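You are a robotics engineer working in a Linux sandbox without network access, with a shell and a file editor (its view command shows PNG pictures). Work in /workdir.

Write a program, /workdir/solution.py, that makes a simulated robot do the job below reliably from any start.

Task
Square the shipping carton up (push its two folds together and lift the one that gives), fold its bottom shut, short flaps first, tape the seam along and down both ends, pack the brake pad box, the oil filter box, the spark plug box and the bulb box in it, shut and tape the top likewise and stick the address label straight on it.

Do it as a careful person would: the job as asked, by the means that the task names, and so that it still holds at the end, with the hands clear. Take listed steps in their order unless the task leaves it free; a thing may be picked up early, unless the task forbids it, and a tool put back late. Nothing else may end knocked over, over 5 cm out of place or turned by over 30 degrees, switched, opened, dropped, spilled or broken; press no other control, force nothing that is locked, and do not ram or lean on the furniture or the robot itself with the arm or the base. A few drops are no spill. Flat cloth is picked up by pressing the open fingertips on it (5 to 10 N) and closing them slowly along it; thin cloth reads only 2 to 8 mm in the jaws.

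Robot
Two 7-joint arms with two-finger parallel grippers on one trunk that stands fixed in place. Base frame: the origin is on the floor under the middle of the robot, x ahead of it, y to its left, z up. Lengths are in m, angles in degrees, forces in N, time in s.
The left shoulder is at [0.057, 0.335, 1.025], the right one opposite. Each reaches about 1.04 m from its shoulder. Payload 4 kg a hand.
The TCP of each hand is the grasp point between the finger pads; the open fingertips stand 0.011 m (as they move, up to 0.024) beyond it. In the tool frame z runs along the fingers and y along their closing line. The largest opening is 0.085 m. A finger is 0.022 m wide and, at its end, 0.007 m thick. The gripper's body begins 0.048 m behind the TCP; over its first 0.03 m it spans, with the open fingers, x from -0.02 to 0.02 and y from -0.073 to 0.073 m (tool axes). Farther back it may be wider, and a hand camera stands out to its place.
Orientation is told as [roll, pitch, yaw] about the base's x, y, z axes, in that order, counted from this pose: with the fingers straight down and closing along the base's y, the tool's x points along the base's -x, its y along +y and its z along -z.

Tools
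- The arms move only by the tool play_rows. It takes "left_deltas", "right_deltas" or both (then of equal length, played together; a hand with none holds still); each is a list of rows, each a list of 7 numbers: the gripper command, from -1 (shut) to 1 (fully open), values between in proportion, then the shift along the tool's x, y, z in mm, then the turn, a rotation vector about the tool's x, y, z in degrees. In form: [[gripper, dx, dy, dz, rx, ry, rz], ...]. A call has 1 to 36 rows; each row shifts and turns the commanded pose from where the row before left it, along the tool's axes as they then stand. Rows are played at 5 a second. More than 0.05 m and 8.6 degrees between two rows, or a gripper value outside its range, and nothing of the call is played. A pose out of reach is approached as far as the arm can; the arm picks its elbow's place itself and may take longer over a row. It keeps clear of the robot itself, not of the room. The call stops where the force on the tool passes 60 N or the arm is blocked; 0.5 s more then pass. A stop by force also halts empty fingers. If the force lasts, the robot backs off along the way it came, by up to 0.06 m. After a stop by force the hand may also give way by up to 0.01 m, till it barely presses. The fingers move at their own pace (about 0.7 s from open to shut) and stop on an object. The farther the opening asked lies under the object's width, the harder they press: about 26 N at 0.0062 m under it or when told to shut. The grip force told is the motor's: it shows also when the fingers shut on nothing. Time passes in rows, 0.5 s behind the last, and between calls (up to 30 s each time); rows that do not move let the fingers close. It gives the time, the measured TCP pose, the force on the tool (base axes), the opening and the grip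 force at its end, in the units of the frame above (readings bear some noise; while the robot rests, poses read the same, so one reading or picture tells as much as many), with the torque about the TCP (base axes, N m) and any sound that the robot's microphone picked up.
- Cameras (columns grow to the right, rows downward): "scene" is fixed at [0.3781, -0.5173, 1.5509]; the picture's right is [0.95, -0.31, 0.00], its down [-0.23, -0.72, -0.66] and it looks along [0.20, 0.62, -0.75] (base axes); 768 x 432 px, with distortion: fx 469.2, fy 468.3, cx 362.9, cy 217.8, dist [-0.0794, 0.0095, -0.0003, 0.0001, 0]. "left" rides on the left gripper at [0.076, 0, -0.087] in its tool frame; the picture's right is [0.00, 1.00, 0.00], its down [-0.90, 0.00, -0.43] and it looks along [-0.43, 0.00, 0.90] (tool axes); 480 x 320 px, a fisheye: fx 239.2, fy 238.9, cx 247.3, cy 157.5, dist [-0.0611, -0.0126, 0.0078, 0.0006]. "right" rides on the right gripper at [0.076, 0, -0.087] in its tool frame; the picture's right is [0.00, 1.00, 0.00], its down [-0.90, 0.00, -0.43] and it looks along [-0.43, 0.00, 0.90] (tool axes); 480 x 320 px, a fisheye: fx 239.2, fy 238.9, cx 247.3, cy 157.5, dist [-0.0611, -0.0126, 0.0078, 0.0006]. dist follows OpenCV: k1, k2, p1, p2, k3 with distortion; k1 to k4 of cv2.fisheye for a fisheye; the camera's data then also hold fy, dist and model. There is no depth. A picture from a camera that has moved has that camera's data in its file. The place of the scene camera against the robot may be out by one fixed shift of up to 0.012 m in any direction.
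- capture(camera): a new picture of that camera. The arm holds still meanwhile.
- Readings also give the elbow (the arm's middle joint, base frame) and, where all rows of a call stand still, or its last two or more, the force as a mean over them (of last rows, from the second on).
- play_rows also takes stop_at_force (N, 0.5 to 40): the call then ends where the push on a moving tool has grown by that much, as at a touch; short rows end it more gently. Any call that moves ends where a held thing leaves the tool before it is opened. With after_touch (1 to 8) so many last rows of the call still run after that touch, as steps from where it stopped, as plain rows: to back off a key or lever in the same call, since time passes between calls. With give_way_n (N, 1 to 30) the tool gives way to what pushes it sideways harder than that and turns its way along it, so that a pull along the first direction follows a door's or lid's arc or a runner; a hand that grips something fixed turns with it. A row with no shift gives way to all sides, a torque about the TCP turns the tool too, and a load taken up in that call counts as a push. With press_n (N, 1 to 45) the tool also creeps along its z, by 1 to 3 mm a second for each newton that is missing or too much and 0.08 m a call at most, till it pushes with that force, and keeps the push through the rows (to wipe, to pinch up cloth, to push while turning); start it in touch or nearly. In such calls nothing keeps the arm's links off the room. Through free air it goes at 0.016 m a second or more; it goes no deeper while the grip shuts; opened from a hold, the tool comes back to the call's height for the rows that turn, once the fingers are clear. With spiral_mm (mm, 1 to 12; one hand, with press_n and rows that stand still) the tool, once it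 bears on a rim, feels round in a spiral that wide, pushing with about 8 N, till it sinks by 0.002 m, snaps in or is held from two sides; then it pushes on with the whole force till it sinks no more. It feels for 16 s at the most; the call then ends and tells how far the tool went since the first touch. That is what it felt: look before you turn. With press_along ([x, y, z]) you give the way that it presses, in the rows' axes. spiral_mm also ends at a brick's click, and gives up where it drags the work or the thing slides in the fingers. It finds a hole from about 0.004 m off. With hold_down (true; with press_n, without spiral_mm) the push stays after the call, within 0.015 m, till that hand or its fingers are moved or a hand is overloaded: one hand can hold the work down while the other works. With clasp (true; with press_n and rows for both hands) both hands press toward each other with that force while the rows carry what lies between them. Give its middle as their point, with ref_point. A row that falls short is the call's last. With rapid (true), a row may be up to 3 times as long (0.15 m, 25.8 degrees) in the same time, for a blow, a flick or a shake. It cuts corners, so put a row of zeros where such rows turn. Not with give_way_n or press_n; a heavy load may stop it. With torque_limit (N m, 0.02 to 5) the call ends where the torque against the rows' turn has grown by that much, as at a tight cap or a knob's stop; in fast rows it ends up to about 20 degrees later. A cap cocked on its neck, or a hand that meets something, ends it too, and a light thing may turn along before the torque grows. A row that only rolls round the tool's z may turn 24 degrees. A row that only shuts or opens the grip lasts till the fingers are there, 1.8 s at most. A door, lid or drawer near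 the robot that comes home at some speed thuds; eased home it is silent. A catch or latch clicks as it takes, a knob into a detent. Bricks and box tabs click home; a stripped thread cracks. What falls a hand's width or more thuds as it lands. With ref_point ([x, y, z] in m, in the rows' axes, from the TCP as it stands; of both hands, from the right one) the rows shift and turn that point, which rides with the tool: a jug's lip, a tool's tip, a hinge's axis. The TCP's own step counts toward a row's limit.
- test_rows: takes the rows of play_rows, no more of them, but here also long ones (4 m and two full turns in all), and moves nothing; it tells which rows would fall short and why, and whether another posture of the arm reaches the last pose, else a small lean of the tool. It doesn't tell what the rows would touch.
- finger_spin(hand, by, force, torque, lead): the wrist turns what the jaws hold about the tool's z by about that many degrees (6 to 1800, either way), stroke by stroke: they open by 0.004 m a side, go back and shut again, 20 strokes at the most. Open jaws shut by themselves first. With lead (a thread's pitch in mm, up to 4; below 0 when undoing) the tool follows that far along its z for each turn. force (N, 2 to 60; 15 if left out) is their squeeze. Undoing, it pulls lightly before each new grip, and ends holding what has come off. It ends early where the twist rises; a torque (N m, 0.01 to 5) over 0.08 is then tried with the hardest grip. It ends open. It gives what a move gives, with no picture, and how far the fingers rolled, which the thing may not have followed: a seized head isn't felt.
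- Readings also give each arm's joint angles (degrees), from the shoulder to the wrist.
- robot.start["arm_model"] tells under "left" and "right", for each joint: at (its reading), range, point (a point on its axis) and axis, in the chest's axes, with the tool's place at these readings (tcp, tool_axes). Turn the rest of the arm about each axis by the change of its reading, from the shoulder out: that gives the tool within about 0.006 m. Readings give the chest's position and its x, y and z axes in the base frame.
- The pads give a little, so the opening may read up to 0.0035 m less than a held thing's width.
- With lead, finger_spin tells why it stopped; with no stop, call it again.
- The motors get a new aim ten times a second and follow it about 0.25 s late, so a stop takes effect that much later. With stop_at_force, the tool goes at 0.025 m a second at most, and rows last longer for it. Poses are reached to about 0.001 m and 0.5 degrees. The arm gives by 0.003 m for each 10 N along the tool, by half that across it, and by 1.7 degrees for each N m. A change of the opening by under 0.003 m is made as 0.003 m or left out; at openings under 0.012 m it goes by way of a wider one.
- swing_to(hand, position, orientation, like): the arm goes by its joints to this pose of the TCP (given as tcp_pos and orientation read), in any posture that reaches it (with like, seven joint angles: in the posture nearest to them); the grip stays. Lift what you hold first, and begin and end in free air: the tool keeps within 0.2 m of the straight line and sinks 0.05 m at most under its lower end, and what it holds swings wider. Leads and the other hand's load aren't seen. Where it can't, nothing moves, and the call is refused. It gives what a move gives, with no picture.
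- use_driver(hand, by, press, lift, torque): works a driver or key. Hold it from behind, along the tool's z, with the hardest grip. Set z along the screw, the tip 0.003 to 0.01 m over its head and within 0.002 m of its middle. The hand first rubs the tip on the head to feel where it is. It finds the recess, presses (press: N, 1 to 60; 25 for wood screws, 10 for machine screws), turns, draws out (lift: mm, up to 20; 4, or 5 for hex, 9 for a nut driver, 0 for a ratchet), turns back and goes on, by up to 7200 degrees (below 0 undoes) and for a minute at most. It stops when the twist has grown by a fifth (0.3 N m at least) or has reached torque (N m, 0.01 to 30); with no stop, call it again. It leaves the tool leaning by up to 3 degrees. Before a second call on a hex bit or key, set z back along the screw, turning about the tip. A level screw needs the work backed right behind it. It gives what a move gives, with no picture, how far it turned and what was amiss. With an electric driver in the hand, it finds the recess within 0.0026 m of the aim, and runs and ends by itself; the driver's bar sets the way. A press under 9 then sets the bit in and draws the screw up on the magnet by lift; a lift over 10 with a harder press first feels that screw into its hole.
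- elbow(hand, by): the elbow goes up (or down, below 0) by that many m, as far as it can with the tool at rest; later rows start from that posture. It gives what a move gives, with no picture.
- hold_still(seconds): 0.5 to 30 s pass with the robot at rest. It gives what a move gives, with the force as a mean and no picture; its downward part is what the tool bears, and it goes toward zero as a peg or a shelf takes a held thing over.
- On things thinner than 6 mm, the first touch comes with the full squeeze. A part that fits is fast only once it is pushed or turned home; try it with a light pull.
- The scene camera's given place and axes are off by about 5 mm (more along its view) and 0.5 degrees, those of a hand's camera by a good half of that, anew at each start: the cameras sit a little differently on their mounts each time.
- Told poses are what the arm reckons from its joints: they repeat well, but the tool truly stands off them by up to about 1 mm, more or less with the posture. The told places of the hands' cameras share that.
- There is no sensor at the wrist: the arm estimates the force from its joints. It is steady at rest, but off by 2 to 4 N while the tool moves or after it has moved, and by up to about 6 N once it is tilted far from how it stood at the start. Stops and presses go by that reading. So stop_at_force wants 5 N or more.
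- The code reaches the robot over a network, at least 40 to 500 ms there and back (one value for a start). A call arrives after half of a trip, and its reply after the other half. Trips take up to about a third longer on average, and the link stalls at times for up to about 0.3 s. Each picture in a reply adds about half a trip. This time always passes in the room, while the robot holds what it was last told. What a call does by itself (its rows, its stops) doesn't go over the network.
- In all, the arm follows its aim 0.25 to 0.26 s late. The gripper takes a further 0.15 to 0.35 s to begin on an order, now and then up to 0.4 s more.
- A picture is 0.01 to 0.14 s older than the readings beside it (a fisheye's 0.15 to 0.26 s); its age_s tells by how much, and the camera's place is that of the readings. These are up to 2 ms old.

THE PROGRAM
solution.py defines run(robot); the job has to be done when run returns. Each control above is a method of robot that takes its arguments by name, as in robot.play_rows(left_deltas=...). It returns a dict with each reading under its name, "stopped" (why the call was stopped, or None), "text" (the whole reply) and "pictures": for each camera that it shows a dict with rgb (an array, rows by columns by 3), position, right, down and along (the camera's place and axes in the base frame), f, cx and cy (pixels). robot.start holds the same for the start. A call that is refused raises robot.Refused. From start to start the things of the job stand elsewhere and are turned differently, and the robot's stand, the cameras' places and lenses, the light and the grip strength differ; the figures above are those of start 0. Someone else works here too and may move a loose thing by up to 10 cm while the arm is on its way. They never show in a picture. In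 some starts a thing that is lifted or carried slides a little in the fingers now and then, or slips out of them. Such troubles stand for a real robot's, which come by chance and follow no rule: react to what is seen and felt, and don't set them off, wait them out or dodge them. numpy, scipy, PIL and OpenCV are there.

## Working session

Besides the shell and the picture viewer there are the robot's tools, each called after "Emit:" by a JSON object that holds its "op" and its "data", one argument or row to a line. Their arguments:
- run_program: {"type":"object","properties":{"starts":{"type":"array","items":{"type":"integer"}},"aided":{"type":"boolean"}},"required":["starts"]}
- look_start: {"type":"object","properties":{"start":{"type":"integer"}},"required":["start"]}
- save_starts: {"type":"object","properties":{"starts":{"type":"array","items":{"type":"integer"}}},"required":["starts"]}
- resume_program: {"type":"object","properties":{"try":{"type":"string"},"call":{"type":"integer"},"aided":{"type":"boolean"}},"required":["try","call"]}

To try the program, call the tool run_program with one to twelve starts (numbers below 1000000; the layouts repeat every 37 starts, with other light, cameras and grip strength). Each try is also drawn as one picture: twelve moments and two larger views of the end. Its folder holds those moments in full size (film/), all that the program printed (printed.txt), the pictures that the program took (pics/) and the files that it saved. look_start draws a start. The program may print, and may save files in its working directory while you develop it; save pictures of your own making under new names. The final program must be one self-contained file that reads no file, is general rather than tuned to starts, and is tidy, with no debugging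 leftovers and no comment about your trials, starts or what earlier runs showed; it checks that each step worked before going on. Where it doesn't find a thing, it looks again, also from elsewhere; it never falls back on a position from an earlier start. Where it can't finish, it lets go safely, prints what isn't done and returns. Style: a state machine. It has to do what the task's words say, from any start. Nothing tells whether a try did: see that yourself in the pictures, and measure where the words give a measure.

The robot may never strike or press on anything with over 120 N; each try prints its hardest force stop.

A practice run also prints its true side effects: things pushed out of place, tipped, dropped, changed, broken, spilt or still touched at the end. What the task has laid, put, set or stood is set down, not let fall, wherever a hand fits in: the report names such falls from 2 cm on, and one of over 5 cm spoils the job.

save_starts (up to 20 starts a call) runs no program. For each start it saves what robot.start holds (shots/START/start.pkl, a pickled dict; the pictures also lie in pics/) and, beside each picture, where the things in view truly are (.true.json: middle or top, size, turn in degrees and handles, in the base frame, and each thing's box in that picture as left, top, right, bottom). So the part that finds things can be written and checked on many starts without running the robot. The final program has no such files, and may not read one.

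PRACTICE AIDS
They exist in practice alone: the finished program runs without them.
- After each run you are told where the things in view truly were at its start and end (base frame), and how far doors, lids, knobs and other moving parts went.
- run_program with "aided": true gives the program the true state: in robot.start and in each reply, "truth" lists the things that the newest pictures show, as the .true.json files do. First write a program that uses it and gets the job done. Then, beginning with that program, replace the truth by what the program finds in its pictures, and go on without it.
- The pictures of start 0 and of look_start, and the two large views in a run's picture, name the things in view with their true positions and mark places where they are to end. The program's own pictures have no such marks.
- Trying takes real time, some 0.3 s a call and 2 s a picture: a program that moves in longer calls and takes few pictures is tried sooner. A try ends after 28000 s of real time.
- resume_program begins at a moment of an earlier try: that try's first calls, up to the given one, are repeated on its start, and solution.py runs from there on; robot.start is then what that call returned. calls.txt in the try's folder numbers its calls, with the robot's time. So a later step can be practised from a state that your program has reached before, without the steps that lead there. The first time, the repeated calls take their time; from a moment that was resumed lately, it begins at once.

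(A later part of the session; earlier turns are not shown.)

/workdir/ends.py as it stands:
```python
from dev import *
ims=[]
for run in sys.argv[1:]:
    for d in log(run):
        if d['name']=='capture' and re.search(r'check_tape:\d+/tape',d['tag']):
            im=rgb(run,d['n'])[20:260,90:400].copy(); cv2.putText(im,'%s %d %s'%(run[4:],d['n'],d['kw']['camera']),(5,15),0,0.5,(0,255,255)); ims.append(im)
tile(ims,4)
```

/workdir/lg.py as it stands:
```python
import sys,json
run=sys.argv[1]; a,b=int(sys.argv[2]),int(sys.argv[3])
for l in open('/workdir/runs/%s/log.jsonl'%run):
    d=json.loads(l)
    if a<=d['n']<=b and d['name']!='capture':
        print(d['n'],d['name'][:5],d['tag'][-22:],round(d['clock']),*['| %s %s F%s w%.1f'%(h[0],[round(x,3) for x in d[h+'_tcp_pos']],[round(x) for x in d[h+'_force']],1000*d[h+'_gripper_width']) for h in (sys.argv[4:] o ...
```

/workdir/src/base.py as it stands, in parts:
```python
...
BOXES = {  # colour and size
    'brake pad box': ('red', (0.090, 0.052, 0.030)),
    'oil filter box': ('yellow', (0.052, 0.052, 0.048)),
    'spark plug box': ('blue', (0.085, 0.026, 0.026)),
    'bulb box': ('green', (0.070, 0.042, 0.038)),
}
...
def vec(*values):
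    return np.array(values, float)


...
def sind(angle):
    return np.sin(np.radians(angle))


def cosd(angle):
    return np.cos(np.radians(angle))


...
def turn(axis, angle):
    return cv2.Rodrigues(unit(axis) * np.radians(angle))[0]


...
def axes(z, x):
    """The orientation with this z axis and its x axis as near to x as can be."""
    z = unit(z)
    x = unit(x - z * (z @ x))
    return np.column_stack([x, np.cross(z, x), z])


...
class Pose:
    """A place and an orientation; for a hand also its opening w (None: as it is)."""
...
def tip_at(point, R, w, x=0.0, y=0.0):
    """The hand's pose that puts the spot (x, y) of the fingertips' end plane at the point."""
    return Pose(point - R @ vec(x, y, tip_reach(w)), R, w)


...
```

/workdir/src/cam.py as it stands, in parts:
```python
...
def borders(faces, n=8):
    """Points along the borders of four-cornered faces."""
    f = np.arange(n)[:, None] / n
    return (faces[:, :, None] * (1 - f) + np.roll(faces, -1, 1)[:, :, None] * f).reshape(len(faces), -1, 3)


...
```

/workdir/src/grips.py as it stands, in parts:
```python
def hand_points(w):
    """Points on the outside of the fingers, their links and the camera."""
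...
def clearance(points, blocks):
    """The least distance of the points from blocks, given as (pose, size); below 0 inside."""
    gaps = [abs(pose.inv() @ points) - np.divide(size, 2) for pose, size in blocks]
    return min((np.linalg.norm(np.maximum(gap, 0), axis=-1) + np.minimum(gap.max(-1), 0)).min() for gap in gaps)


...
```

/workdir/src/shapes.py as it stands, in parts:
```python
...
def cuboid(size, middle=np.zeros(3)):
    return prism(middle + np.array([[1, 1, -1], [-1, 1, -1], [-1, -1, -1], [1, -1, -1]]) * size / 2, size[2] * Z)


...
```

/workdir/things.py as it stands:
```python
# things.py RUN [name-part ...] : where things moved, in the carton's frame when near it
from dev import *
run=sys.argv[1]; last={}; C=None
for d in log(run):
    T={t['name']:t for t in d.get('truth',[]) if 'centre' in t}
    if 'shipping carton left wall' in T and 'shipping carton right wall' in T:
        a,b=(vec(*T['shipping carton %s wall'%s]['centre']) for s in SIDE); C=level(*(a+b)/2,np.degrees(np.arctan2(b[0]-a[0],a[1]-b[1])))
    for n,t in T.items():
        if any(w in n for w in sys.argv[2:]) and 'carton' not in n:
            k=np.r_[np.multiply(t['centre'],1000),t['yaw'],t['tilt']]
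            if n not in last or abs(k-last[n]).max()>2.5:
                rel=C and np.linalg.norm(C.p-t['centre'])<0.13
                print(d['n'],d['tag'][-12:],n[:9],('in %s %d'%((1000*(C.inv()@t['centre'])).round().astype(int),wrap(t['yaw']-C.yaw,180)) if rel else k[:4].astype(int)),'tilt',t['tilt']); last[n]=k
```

View /workdir/runs/060_start22/film.png

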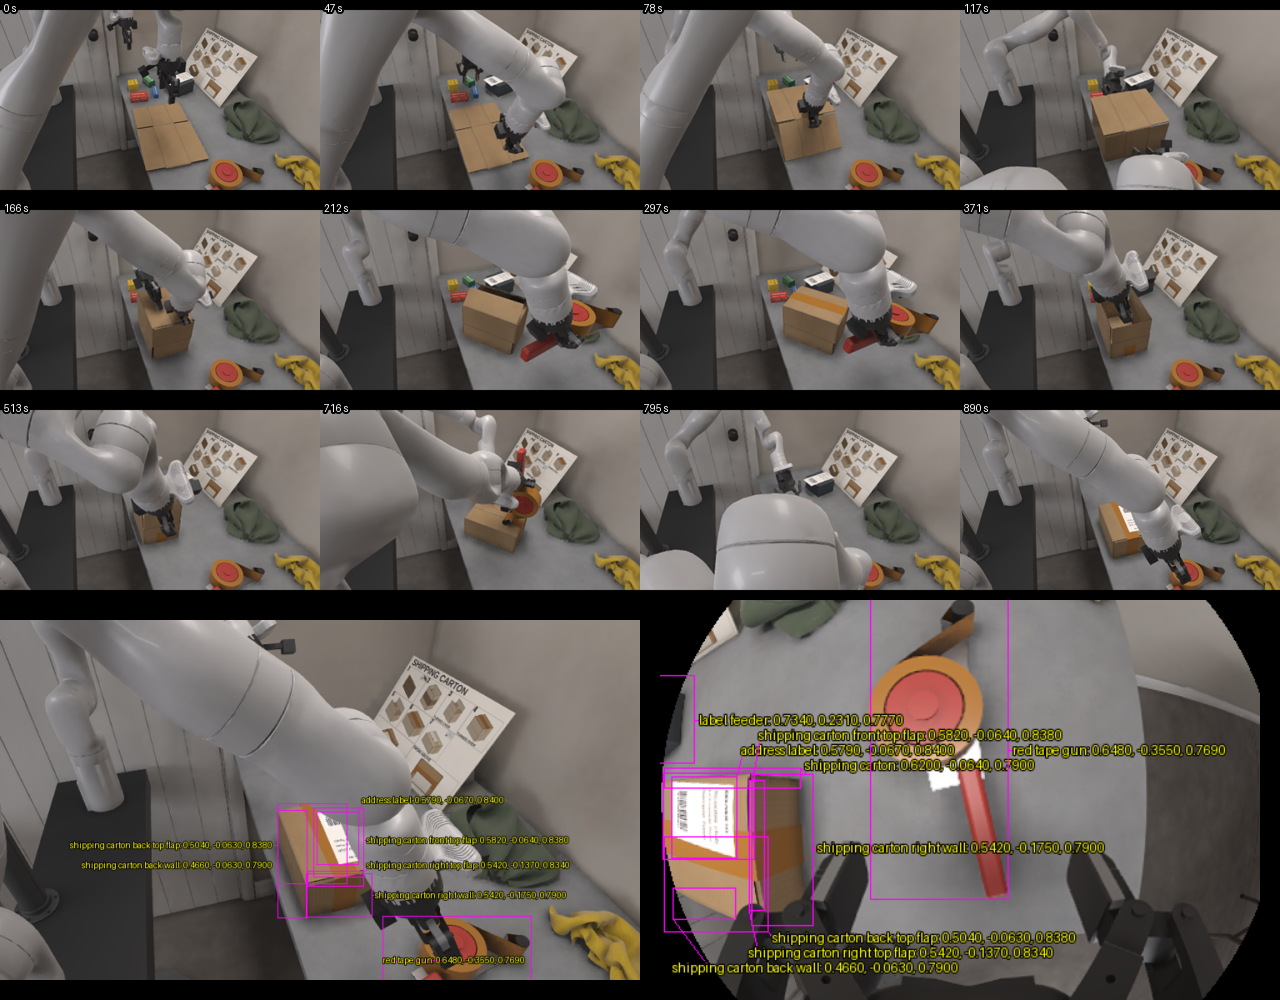

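```bash
cd /workdir && for s in 14 16 22 32; do echo == $s; python3 things.py 060_start$s box label | grep -E " in |label f"; done; python3 ends.py 060_start14 060_start16 060_start22 060_start32; python3 lg.py 060_start22 230 238 left
```

```text
== 14
1 enexpr>:1039 label fee [ 773  263  777 -120] tilt 0
196 ack_box:1453 spark plu in [ 14 -46 -27] 89 tilt 4
197 ack_box:1456 spark plu in [ 15 -46 -30] 89 tilt 0
199 ack_box:1461 spark plu in [ 10 -47 -30] 89 tilt 0
201 ack_box:1464 spark plu in [ 25 -48 -25] 85 tilt 64
202 ack_box:1465 spark plu in [  8 -45 -30] 87 tilt 90
223 ack_box:1453 oil filte in [-13 -49   9] 0 tilt 5
224 ack_box:1456 oil filte in [-14 -49   7] 0 tilt 1
225 ack_box:1465 oil filte in [-50 -53 -17] -89 tilt 90
244 ack_box:1453 bulb box in [ 14  47 -22] 89 tilt 5
245 ack_box:1456 bulb box in [ 15  47 -24] 89 tilt 0
249 ack_box:1464 bulb box in [ 54  46 -24] 89 tilt 0
267 ack_box:1453 brake pad in [-14  48  27] 89 tilt 6
268 ack_box:1456 brake pad in [-16  49 -28] 89 tilt 0
283 43/fold:1346 oil filte in [-51 -53 -17] 86 tilt 90
289 43/fold:1348 oil filte in [-51 -53 -17] -89 tilt 90
301 4/place:1193 brake pad in [-16  49 -28] 89 tilt 0
301 4/place:1193 oil filte in [-50 -53 -17] -89 tilt 90
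301 4/place:1193 spark plu in [  7 -46 -30] 87 tilt 90
301 4/place:1193 bulb box in [ 54  47 -24] 89 tilt 0
334 old_lid:1200 oil filte in [-50 -52 -17] 84 tilt 90
342 old_lid:1200 oil filte in [-50 -52 -17] 88 tilt 90
344 ay_tape:1211 brake pad in [-15  44 -28] 89 tilt 0
344 ay_tape:1211 oil filte in [-49 -58 -17] 89 tilt 90
344 ay_tape:1211 spark plu in [  8 -51 -30] 87 tilt 90
344 ay_tape:1211 bulb box in [ 54  41 -24] 89 tilt 0
369 5/place:1192 oil filte in [-50 -52 -17] -89 tilt 90
369 5/place:1192 spark plu in [  7 -45 -30] 87 tilt 90
369 5/place:1192 bulb box in [ 53  47 -24] 89 tilt 0
370 5/place:1193 brake pad in [-16  48 -31] 88 tilt 3
370 5/place:1193 oil filte in [-50 -53 -15] 89 tilt 90
370 5/place:1193 spark plu in [  7 -46 -28] 87 tilt 90
370 5/place:1193 bulb box in [ 54  45 -27] 89 tilt 3
371 5/place:1194 brake pad in [-16  49 -28] 89 tilt 0
371 5/place:1194 oil filte in [-50 -52 -17] -88 tilt 90
371 5/place:1194 spark plu in [  7 -45 -30] 87 tilt 90
371 5/place:1194 bulb box in [ 54  46 -24] 89 tilt 0
391 e_label:1486 label fee [ 761  266  777 -120] tilt 0
395 k_label:1504 address l in [39 -3 60] 0 tilt 0
396 k_label:1505 oil filte in [-50 -52 -17] 83 tilt 90
399 k_label:1508 address l in [39 -1 50] 0 tilt 0
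401 k_label:1510 oil filte in [-50 -52 -17] -89 tilt 90
== 16
1 enexpr>:1039 label fee [766 234 777 -98] tilt 0
211 ack_box:1453 oil filte in [ 12 -50 -16] 0 tilt 6
212 ack_box:1456 oil filte in [ 11 -50 -19] -1 tilt 0
237 ack_box:1453 spark plu in [-16 -50  19] 89 tilt 4
239 ack_box:1465 spark plu in [-28 -50 -30] 89 tilt 90
258 ack_box:1453 brake pad in [ 15  48 -25] 89 tilt 6
259 ack_box:1456 brake pad in [ 15  48 -28] 89 tilt 0
263 ack_box:1464 brake pad in [ 42  44 -28] 88 tilt 0
263 ack_box:1464 oil filte in [ 33 -52 -19] -2 tilt 0
263 ack_box:1464 spark plu in [ -7 -52 -30] 89 tilt 90
264 ack_box:1465 brake pad in [ 20  47 -28] 88 tilt 0
264 ack_box:1465 oil filte in [ 13 -50 -19] -1 tilt 0
264 ack_box:1465 spark plu in [-28 -50 -30] 89 tilt 90
281 ack_box:1453 bulb box in [-12  46   8] 88 tilt 4
283 ack_box:1465 bulb box in [-44  46 -22] -87 tilt 90
317 4/place:1193 brake pad in [ 20  47 -28] 89 tilt 0
317 4/place:1193 oil filte in [ 13 -50 -19] -1 tilt 0
317 4/place:1193 spark plu in [-28 -50 -30] 89 tilt 90
317 4/place:1193 bulb box in [-44  47 -22] -86 tilt 90
358 ay_tape:1211 brake pad in [ 21  41 -28] 89 tilt 0
358 ay_tape:1211 oil filte in [ 13 -56 -19] -1 tilt 0
358 ay_tape:1211 spark plu in [-28 -56 -30] 89 tilt 90
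358 ay_tape:1211 bulb box in [-43  41 -22] -86 tilt 90
383 5/place:1192 brake pad in [ 20  47 -28] 88 tilt 0
383 5/place:1192 oil filte in [ 12 -50 -19] -1 tilt 0
383 5/place:1192 spark plu in [-29 -50 -30] 89 tilt 90
383 5/place:1192 bulb box in [-43  46 -22] -87 tilt 90
384 5/place:1193 brake pad in [ 21  46 -30] 88 tilt 2
384 5/place:1193 oil filte in [ 12 -51 -17] -1 tilt 3
384 5/place:1193 spark plu in [-29 -52 -28] 89 tilt 90
384 5/place:1193 bulb box in [-44  45 -24] -87 tilt 90
385 5/place:1194 brake pad in [ 19  49 -28] 89 tilt 0
385 5/place:1194 oil filte in [ 12 -51 -19] -1 tilt 0
385 5/place:1194 spark plu in [-29 -50 -30] 89 tilt 90
385 5/place:1194 bulb box in [-45  47 -22] -86 tilt 90
404 e_label:1486 label fee [752 237 777 -98] tilt 0
408 k_label:1504 address l in [42 -3 58] 0 tilt 1
412 k_label:1508 address l in [42 -3 50] 0 tilt 0
== 22
1 enexpr>:1039 label fee [745 235 777 -74] tilt 0
204 ack_box:1453 brake pad in [ 14  47 -25] -90 tilt 6
205 ack_box:1456 brake pad in [ 14  47 -28] 89 tilt 0
209 ack_box:1464 brake pad in [ 39  45 -28] 89 tilt 0
210 ack_box:1465 brake pad in [ 20  46 -28] 89 tilt 0
231 ack_box:1453 oil filte in [ 12 -50 -16] 0 tilt 6
232 ack_box:1456 oil filte in [ 13 -50 -19] 0 tilt 0
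255 ack_box:1453 bulb box in [-17  44   8] 89 tilt 5
256 ack_box:1456 bulb box in [-19  44   5] 89 tilt 4
257 ack_box:1465 bulb box in [-47  45 -22] 88 tilt 90
275 ack_box:1453 spark plu in [-17 -50  21] 89 tilt 3
276 ack_box:1456 spark plu in [-18 -49  18] 89 tilt 8
277 ack_box:1465 spark plu in [-28 -49 -30] -89 tilt 90
310 4/place:1193 brake pad in [ 19  46 -28] 89 tilt 0
310 4/place:1193 oil filte in [ 13 -51 -19] 0 tilt 0
310 4/place:1193 spark plu in [-28 -49 -30] -89 tilt 90
310 4/place:1193 bulb box in [-48  45 -22] 88 tilt 90
352 ay_tape:1211 oil filte in [ 15 -55 -19] 0 tilt 0
352 ay_tape:1211 spark plu in [-26 -53 -30] -89 tilt 90
352 ay_tape:1211 bulb box in [-47  41 -22] 88 tilt 90
353 un_grip:1079 brake pad in [ 21  42 -28] -89 tilt 0
375 5/place:1192 brake pad in [ 20  46 -28] 89 tilt 0
375 5/place:1192 oil filte in [ 13 -50 -19] 0 tilt 0
375 5/place:1192 spark plu in [-27 -50 -30] -89 tilt 90
376 5/place:1193 brake pad in [ 20  45 -29] 89 tilt 2
376 5/place:1193 oil filte in [ 12 -51 -16] 0 tilt 3
376 5/place:1193 spark plu in [-29 -51 -27] -89 tilt 90
376 5/place:1193 bulb box in [-47  44 -23] 88 tilt 90
377 5/place:1194 brake pad in [ 20  47 -28] 89 tilt 0
377 5/place:1194 oil filte in [ 13 -50 -19] 0 tilt 0
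377 5/place:1194 spark plu in [-28 -50 -30] -89 tilt 90
377 5/place:1194 bulb box in [-48  45 -22] 88 tilt 90
396 e_label:1486 label fee [734 231 777 -77] tilt 0
400 k_label:1504 address l in [37 -5 59] -2 tilt 2
404 k_label:1508 address l in [36 -3 50] -2 tilt 0
== 32
2 enexpr>:1039 label fee [ 864  201  777 -108] tilt 0
225 ack_box:1453 oil filte in [ 13 -50 -16] 0 tilt 6
226 ack_box:1456 oil filte in [ 14 -50 -19] 0 tilt 0
252 ack_box:1453 bulb box in [ 14  46 -21] 89 tilt 5
253 ack_box:1456 bulb box in [ 16  46 -24] 89 tilt 0
257 ack_box:1464 bulb box in [ 55  44 -24] 89 tilt 0
277 ack_box:1453 brake pad in [-15  48 -25] -90 tilt 6
278 ack_box:1456 brake pad in [-15  48 -28] 89 tilt 0
296 ack_box:1453 spark plu in [-16 -49  22] 89 tilt 4
297 ack_box:1456 spark plu in [-18 -49  17] -90 tilt 9
298 ack_box:1465 spark plu in [-26 -50 -30] -90 tilt 90
329 4/place:1192 brake pad in [-14  48 -28] -90 tilt 0
329 4/place:1192 spark plu in [-25 -49 -30] -90 tilt 90
330 4/place:1193 brake pad in [-16  48 -28] 89 tilt 0
330 4/place:1193 oil filte in [ 14 -49 -19] 0 tilt 0
330 4/place:1193 spark plu in [-26 -49 -30] -89 tilt 90
330 4/place:1193 bulb box in [ 54  44 -24] 89 tilt 0
371 ay_tape:1211 brake pad in [-15  43 -28] 89 tilt 0
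371 ay_tape:1211 oil filte in [ 14 -55 -19] 0 tilt 0
371 ay_tape:1211 spark plu in [-26 -56 -30] -89 tilt 90
371 ay_tape:1211 bulb box in [ 54  39 -24] -89 tilt 0
394 5/place:1192 brake pad in [-15  49 -28] 89 tilt 0
394 5/place:1192 oil filte in [ 14 -49 -19] 0 tilt 0
394 5/place:1192 spark plu in [-26 -50 -30] -89 tilt 90
394 5/place:1192 bulb box in [ 55  44 -24] -89 tilt 0
395 5/place:1193 brake pad in [-16  47 -30] 89 tilt 2
395 5/place:1193 oil filte in [ 14 -49 -17] 0 tilt 3
395 5/place:1193 spark plu in [-26 -51 -28] -89 tilt 90
395 5/place:1193 bulb box in [ 54  43 -26] -89 tilt 2
396 5/place:1194 brake pad in [-14  48 -28] 89 tilt 0
396 5/place:1194 oil filte in [ 14 -49 -19] 0 tilt 0
396 5/place:1194 spark plu in [-26 -50 -30] -89 tilt 90
396 5/place:1194 bulb box in [ 54  45 -24] 89 tilt 0
414 e_label:1486 label fee [ 850  204  777 -108] tilt 0
418 k_label:1504 address l in [41 -4 59] 0 tilt 0
420 k_label:1506 address l in [41 -4 62] 0 tilt 1
421 k_label:1507 address l in [41 -3 59] 0 tilt 1
422 k_label:1508 address l in [41 -2 50] 0 tilt 1
230 play_ ate:1643/pack_box:1452 473 | l [0.528, 0.046, 0.983] F[1, -1, -1] w51.6 
231 play_ ate:1643/pack_box:1453 482 | l [0.538, -0.037, 0.79] F[2, -2, 2] w51.6 
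232 play_ ate:1643/pack_box:1456 484 | l [0.538, -0.037, 0.79] F[1, -2, 2] w60.0 
233 play_ ate:1643/pack_box:1460 485 | l [0.538, -0.036, 0.845] F[0, 0, 0] w60.0 
234 play_ ate:1643/pack_box:1461 487 | l [0.505, -0.036, 0.838] F[1, -1, 2] w1.6 
235 play_ ate:1643/pack_box:1462 489 | l [0.507, -0.036, 0.814] F[0, -1, 5] w1.2 
236 play_ ate:1643/pack_box:1465 491 | l [0.527, 0.045, 0.983] F[0, -2, 1] w1.6 
237 play_ ked:1469/contents:1091 495 | l [0.473, 0.155, 1.055] F[2, -2, 0] w84.8 
```

View /workdir/v/a.png

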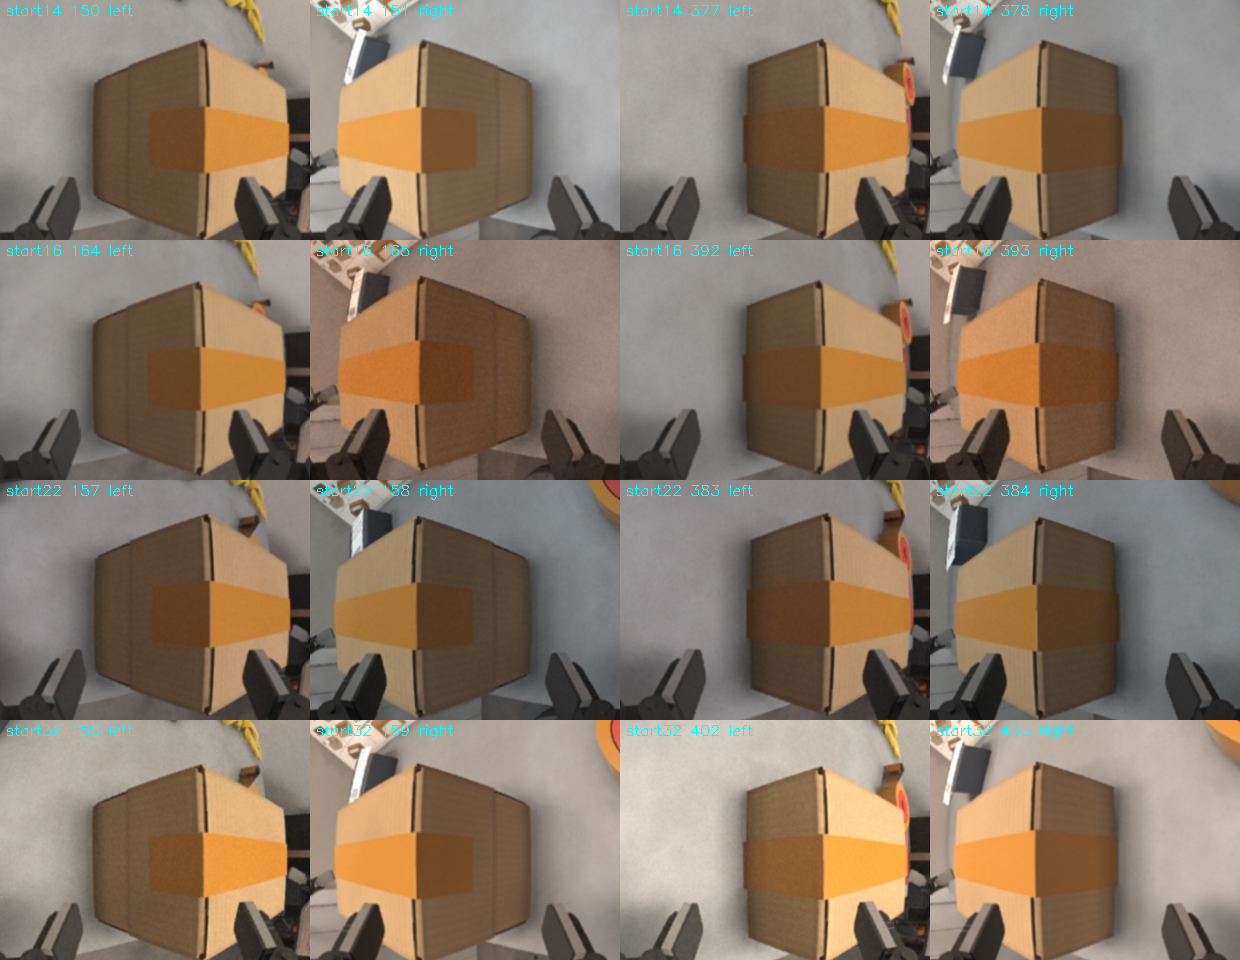

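```bash
cd /workdir && cat > t2.py <<'E'
from dev import *
import itertools
def put(name,side,end,tilt,maxdepth,gap=0.001,rel=0.007):
    L,W,H=BOXES[name][1]; depth=min(H-0.006,maxdepth)
    held=tip_at(vec(0,0,H-depth),axes(-Z,X),W-0.0035)
    foot=Pose(W/2*sind(tilt)*Z,turn(Y,-tilt*side)@turn(Z,-90*end))
    pts=foot@held@hand_points(W+rel)
    x=side*(0.0733-gap-(side*pts[:,0]).max())
    pts=pts+x*X; box=(foot+x*X)@cuboid((L,W,H),H/2*Z).reshape(-1,3)
    rest=x-side*W/2*cosd(tilt)+side*W/2
    wr=(foot+x*X)@vec(0,0,0.175)
    return rest,np.r_[pts,box],(side*pts[:,0]).min(),side*wr[0]-0.047*cosd(tilt),pts[:,2].min()
for tilt in (14,17,20):
  for md in (0.028,0.022):
    print('tilt',tilt,'depth',md,{n[:4]:[round(1000*v) for v in (lambda r:(r[0],*r[2:]))(put(n,1,1,tilt,md))] for n in BOXES})
    out={}
    for a,b in itertools.permutations(BOXES,2):
        L,W,H=BOXES[a][1]; x=put(a,1,1,tilt,md)[0]
        out[a[:3]+'>'+b[:3]]=round(1000*clearance(put(b,-1,1,tilt,md)[1],[(Pose([x,0,H/2]),(W,L,H))]))
    print('   ',out)
E
python3 t2.py
```

```text
tilt 14 depth 0.028 {'brak': [28, -67, -61, 5], 'oil ': [31, -67, -57, 19], 'spar': [37, -54, -51, 4], 'bulb': [33, -61, -55, 9]}
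    {'bra>oil': -8, 'bra>spa': 5, 'bra>bul': -4, 'oil>bra': -14, 'oil>spa': -7, 'oil>bul': -8, 'spa>bra': 7, 'spa>oil': 11, 'spa>bul': 17, 'bul>bra': -5, 'bul>oil': -2, 'bul>spa': 2}
tilt 14 depth 0.022 {'brak': [28, -67, -60, 7], 'oil ': [33, -67, -56, 25], 'spar': [37, -54, -51, 4], 'bulb': [35, -61, -54, 14]}
    {'bra>oil': -5, 'bra>spa': 5, 'bra>bul': -2, 'oil>bra': -12, 'oil>spa': -6, 'oil>bul': -3, 'spa>bra': 8, 'spa>oil': 13, 'spa>bul': 19, 'bul>bra': -4, 'bul>oil': 0, 'bul>spa': 3}
tilt 17 depth 0.028 {'brak': [32, -68, -65, 5], 'oil ': [36, -68, -61, 18], 'spar': [43, -53, -53, 3], 'bulb': [38, -62, -59, 8]}
    {'bra>oil': -3, 'bra>spa': 7, 'bra>bul': 1, 'oil>bra': -12, 'oil>spa': -6, 'oil>bul': -8, 'spa>bra': 11, 'spa>oil': 20, 'spa>bul': 18, 'bul>bra': -3, 'bul>oil': 3, 'bul>spa': 4}
tilt 17 depth 0.022 {'brak': [33, -68, -65, 7], 'oil ': [38, -68, -59, 24], 'spar': [43, -53, -53, 3], 'bulb': [39, -62, -58, 14]}
    {'bra>oil': -1, 'bra>spa': 7, 'bra>bul': 3, 'oil>bra': -11, 'oil>spa': -6, 'oil>bul': -2, 'spa>bra': 13, 'spa>oil': 22, 'spa>bul': 23, 'bul>bra': -1, 'bul>oil': 6, 'bul>spa': 4}
tilt 20 depth 0.028 {'brak': [36, -68, -69, 4], 'oil ': [41, -68, -65, 17], 'spar': [47, -54, -58, 3], 'bulb': [42, -63, -64, 7]}
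    {'bra>oil': 3, 'bra>spa': 7, 'bra>bul': 7, 'oil>bra': -11, 'oil>spa': -2, 'oil>bul': -6, 'spa>bra': 12, 'spa>oil': 24, 'spa>bul': 18, 'bul>bra': -3, 'bul>oil': 9, 'bul>spa': 4}
tilt 20 depth 0.022 {'brak': [37, -68, -69, 6], 'oil ': [43, -68, -63, 23], 'spar': [47, -54, -58, 3], 'bulb': [44, -63, -61, 13]}
    {'bra>oil': 5, 'bra>spa': 7, 'bra>bul': 9, 'oil>bra': -9, 'oil>spa': 0, 'oil>bul': -2, 'spa>bra': 13, 'spa>oil': 28, 'spa>bul': 23, 'bul>bra': -1, 'bul>oil': 13, 'bul>spa': 6}
```

```bash
cd /workdir && cat > t2.py <<'E'
from dev import *
import itertools
SL={'brake pad box':(1,0.057),'bulb box':(1,-0.066),'oil filter box':(-1,-0.016),'spark plug box':(-1,0.059)}
def put(name,tilt,maxdepth=0.024,gap=0.002,rel=0.007):
    side,y=SL[name]; end=np.sign(y)
    L,W,H=BOXES[name][1]; depth=min(H-0.006,maxdepth)
    held=tip_at(vec(0,0,H-depth),turn(Y,np.degrees(max(0,abs(y)-0.048)/0.11))@axes(-Z,X),W-0.0035)
    foot=Pose(W/2*sind(tilt)*Z+y*Y,turn(Y,-tilt*side)@turn(Z,-90*end))
    pts=foot@held@hand_points(W+rel)
    x=side*(0.0733-gap-(side*pts[:,0]).max())
    pts=pts+x*X; box=(foot+x*X)@borders(cuboid((L,W,H),H/2*Z)).reshape(-1,3)
    rest=x-side*W/2*cosd(tilt)+side*W/2
    return rest,np.r_[pts,box],(side*pts[:,0]).min(),abs(pts[:,1]).max(),pts[:,2].min()
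for tf,tn in ((20,14),(20,12),(17,14),(17,17),(15,15),(20,10)):
    T=lambda n: tf if SL[n][0]>0 else tn
    print('tilt',tf,tn,{n[:4]:[round(1000*v) for v in (lambda r:(r[0],*r[2:]))(put(n,T(n)))] for n in BOXES})
    out={}
    for a,b in itertools.permutations(BOXES,2):
        L,W,H=BOXES[a][1]; x=put(a,T(a))[0]
        c=round(1000*clearance(put(b,T(b))[1],[(Pose([x,SL[a][1],H/2]),(W,L,H))]))
        if c<20: out[a[:3]+'>'+b[:3]]=c
    print('   ',out)
E
python3 t2.py; cat dry.py | head -70
```

```text
tilt 20 14 {'brak': [35, -70, 101, 3], 'oil ': [-31, -68, 81, 23], 'spar': [-36, -55, 101, 3], 'bulb': [41, -65, 101, 9]}
    {'bra>oil': 7, 'bra>spa': 6, 'oil>bra': 4, 'oil>spa': 6, 'oil>bul': 5, 'spa>bra': 7, 'spa>oil': 6, 'bul>oil': 6}
tilt 20 12 {'brak': [35, -70, 101, 3], 'oil ': [-28, -67, 81, 23], 'spar': [-32, -56, 101, 3], 'bulb': [41, -65, 101, 9]}
    {'bra>oil': 5, 'bra>spa': 5, 'oil>bra': 2, 'oil>spa': 6, 'oil>bul': 5, 'spa>bra': 5, 'spa>oil': 6, 'bul>oil': 5}
tilt 17 14 {'brak': [31, -69, 101, 4], 'oil ': [-31, -68, 81, 23], 'spar': [-36, -55, 101, 3], 'bulb': [37, -64, 101, 10]}
    {'bra>oil': 3, 'bra>spa': 4, 'oil>bra': 2, 'oil>spa': 6, 'oil>bul': 5, 'spa>bra': 7, 'spa>oil': 6, 'bul>oil': 4}
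tilt 17 17 {'brak': [31, -69, 101, 4], 'oil ': [-36, -69, 81, 22], 'spar': [-42, -54, 101, 2], 'bulb': [37, -64, 101, 10]}
    {'bra>oil': 6, 'bra>spa': 5, 'oil>bra': 6, 'oil>spa': 6, 'oil>bul': 5, 'spa>bra': 10, 'spa>oil': 6, 'bul>oil': 5}
tilt 15 15 {'brak': [28, -69, 101, 4], 'oil ': [-33, -68, 81, 22], 'spar': [-38, -55, 101, 3], 'bulb': [34, -63, 101, 11]}
    {'bra>oil': 2, 'bra>spa': 3, 'oil>bra': 2, 'oil>spa': 6, 'oil>bul': 5, 'spa>bra': 8, 'spa>oil': 6, 'bul>oil': 4}
tilt 20 10 {'brak': [35, -70, 101, 3], 'oil ': [-25, -66, 81, 24], 'spar': [-27, -57, 101, 4], 'bulb': [41, -65, 101, 9]}
    {'bra>oil': 3, 'bra>spa': 5, 'oil>bra': 2, 'oil>spa': 6, 'oil>bul': 5, 'spa>bra': 1, 'spa>oil': 6, 'bul>oil': 4}
import os; os.environ['OMP_NUM_THREADS']='1'
from dev import *
for _f in ('arms','eyes','job'): exec(open('/workdir/src/%s.py'%_f).read())
exec(open('/workdir/geo.py').read())
import inspect
LAY=json.load(open('layouts.json'))
class Fake:
    class Refused(Exception): pass
    def __init__(s,n):
        s.start=pickle.load(open('shots/%d/start.pkl'%n,'rb')); s.k={h:Kin(s.start,h) for h in SIDE}
        s.q={h:vec(*s.start[h+'_joint angles']) for h in SIDE}; s.t=0; s.log=[]
        s.P={h:Pose(s.start[h+'_tcp_pos'],Rot.from_euler('xyz',s.start[h+'_orientation'],degrees=True).as_matrix()@FINGERS_DOWN,OPEN) for h in SIDE}
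    def rep(s):
        r={'stopped':None,'text':'','clock':s.t}
        for h in SIDE:
            r[h+'_tcp_pos']=s.P[h].p; r[h+'_orientation']=Rot.from_matrix(s.P[h].R@FINGERS_DOWN.T).as_euler('xyz',degrees=True); r[h+'_gripper_width']=s.P[h].w; r[h+'_joint angles']=s.q[h]; r[h+'_force']=[0,0,0]; r[h+'_grasp_force']=20
        return r
    def tag(s):
        f=inspect.currentframe(); t=[]
        while f:
            if isinstance(f.f_locals.get('self'),(Job,Eyes)) and f.f_code.co_name not in('both','come_down','go_up'): t.append('%s:%d'%(f.f_code.co_name,f.f_lineno) if isinstance(f.f_locals.get('self'),Job) else 'look')
            f=f.f_back
        return ('T' if s.job.upright else 'B')+'/'.join(dict.fromkeys(t[::-1]))
    def play_rows(s,left_deltas=None,right_deltas=None,**kw):
        tag=s.tag()
        for i in range(len(left_deltas or right_deltas)):
            for h,d in zip(SIDE,(left_deltas,right_deltas)):
                if d:
                    r=d[i]; assert np.linalg.norm(r[1:4])<=50 and np.linalg.norm(r[4:])<=8.6
                    s.P[h]=s.P[h]@Pose(vec(*r[1:4])/1000,cv2.Rodrigues(np.radians(r[4:]))[0],(r[0]+1)*OPEN/2)
                    q=s.k[h].ik(s.P[h],s.q[h])
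                    if q is None: raise Trouble('fake: out of reach')
                    s.q[h]=q
            s.t+=0.2; s.log.append((tag,dict(s.q),dict(s.P),False,s.ctx()))
        s.t+=0.8; return s.rep()
    def swing_to(s,hand,position,orientation,like):
        q0=s.q[hand]; tag=s.tag(); n=int(abs(like-q0).max()/8)+2; w=s.P[hand].w
        s.swings.append('%s.%s%d'%(tag.split(':')[0],hand[0],abs(like-q0).max()))
        for q in np.linspace(q0,like,n):
            s.q[hand]=q; s.P[hand]=s.k[hand].fk(q)[0].jaws(w); s.t+=0.2; s.log.append((tag,dict(s.q),dict(s.P),hand,s.ctx()))
        return s.rep()
    def ctx(s):
        f=inspect.currentframe(); free=False
        while f: free|=f.f_code.co_name=='reach'; f=f.f_back
        return s.job.carton,dict(s.job.arms.holding),free,getattr(s.job.eyes,'form',None)
    def hold_still(s,seconds): s.t+=seconds; return s.rep()
exec(open('dryeyes.py').read())
def dry(n,verbose=False):
    global N; N=str(n); r=Fake(n); r.swings=[]; job=r.job=Job(r); st=job.survey; err=''
    try:
        seq=[]
        while st:
            seq.append(st.__name__); st=st()
            if len(seq)>60: raise Trouble(seq[-5:])
    except Trouble as e:
        import traceback; err='FAIL %s %s %s'%(job.upright,[(f.name,f.lineno) for f in traceback.extract_tb(e.__traceback__)][1:4],e)
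    W={}; r.k=job.arms.kin
    for tag,q,P,sw,(C,hold,free,form) in r.log:
        A={h:armpts(r.k[h],q[h]) for h in SIDE}; A2={h:np.vstack([A[h],np.linspace(P[h].back(0.15).p,P[h].back(0.05).p,5)]) for h in SIDE}
        d=cKDTree(A2['left']).query(A2['right'])[0].min()
        w=W.setdefault(tag,dict(sl=0,sr=0,aa=9,wall=9,hh=999,sw=9)); w['q']=q
        w['sl']=max(w['sl'],r.k['left'].strain([q['left']])); w['sr']=max(w['sr'],r.k['right'].strain([q['right']])); w['aa']=min(w['aa'],d)
        w['wall']=min(w['wall'],LAY[N]['wall']-max(A['left'][:,1].max()+0.05,(P['left']@hand_points(P['left'].w))[:,1].max()))
        if d<0.2: w['hh']=min(w['hh'],gap(hp(P['left'])[::3],hp(P['right'])[::3]))
        if hold.get('right'): w['hh']=min(w['hh'],gap(P['right']@GUN_GRIP.inv()@GUNPTS[::3],hp(P['left'])[::3]),gap(P['right']@GUN_GRIP.inv()@GUNPTS[::3],A['left'])-48)
        if free and form is not None:
            for h in SIDE:
                if last[h] is P[h]: continue
                pts=np.vstack([hp(P[h])[::7],A[h]-0.045*Z])
                if hold.get(h)=='tape gun': pts=np.vstack([pts,P[h]@GUN_GRIP.inv()@GUNPTS[::5]])
```

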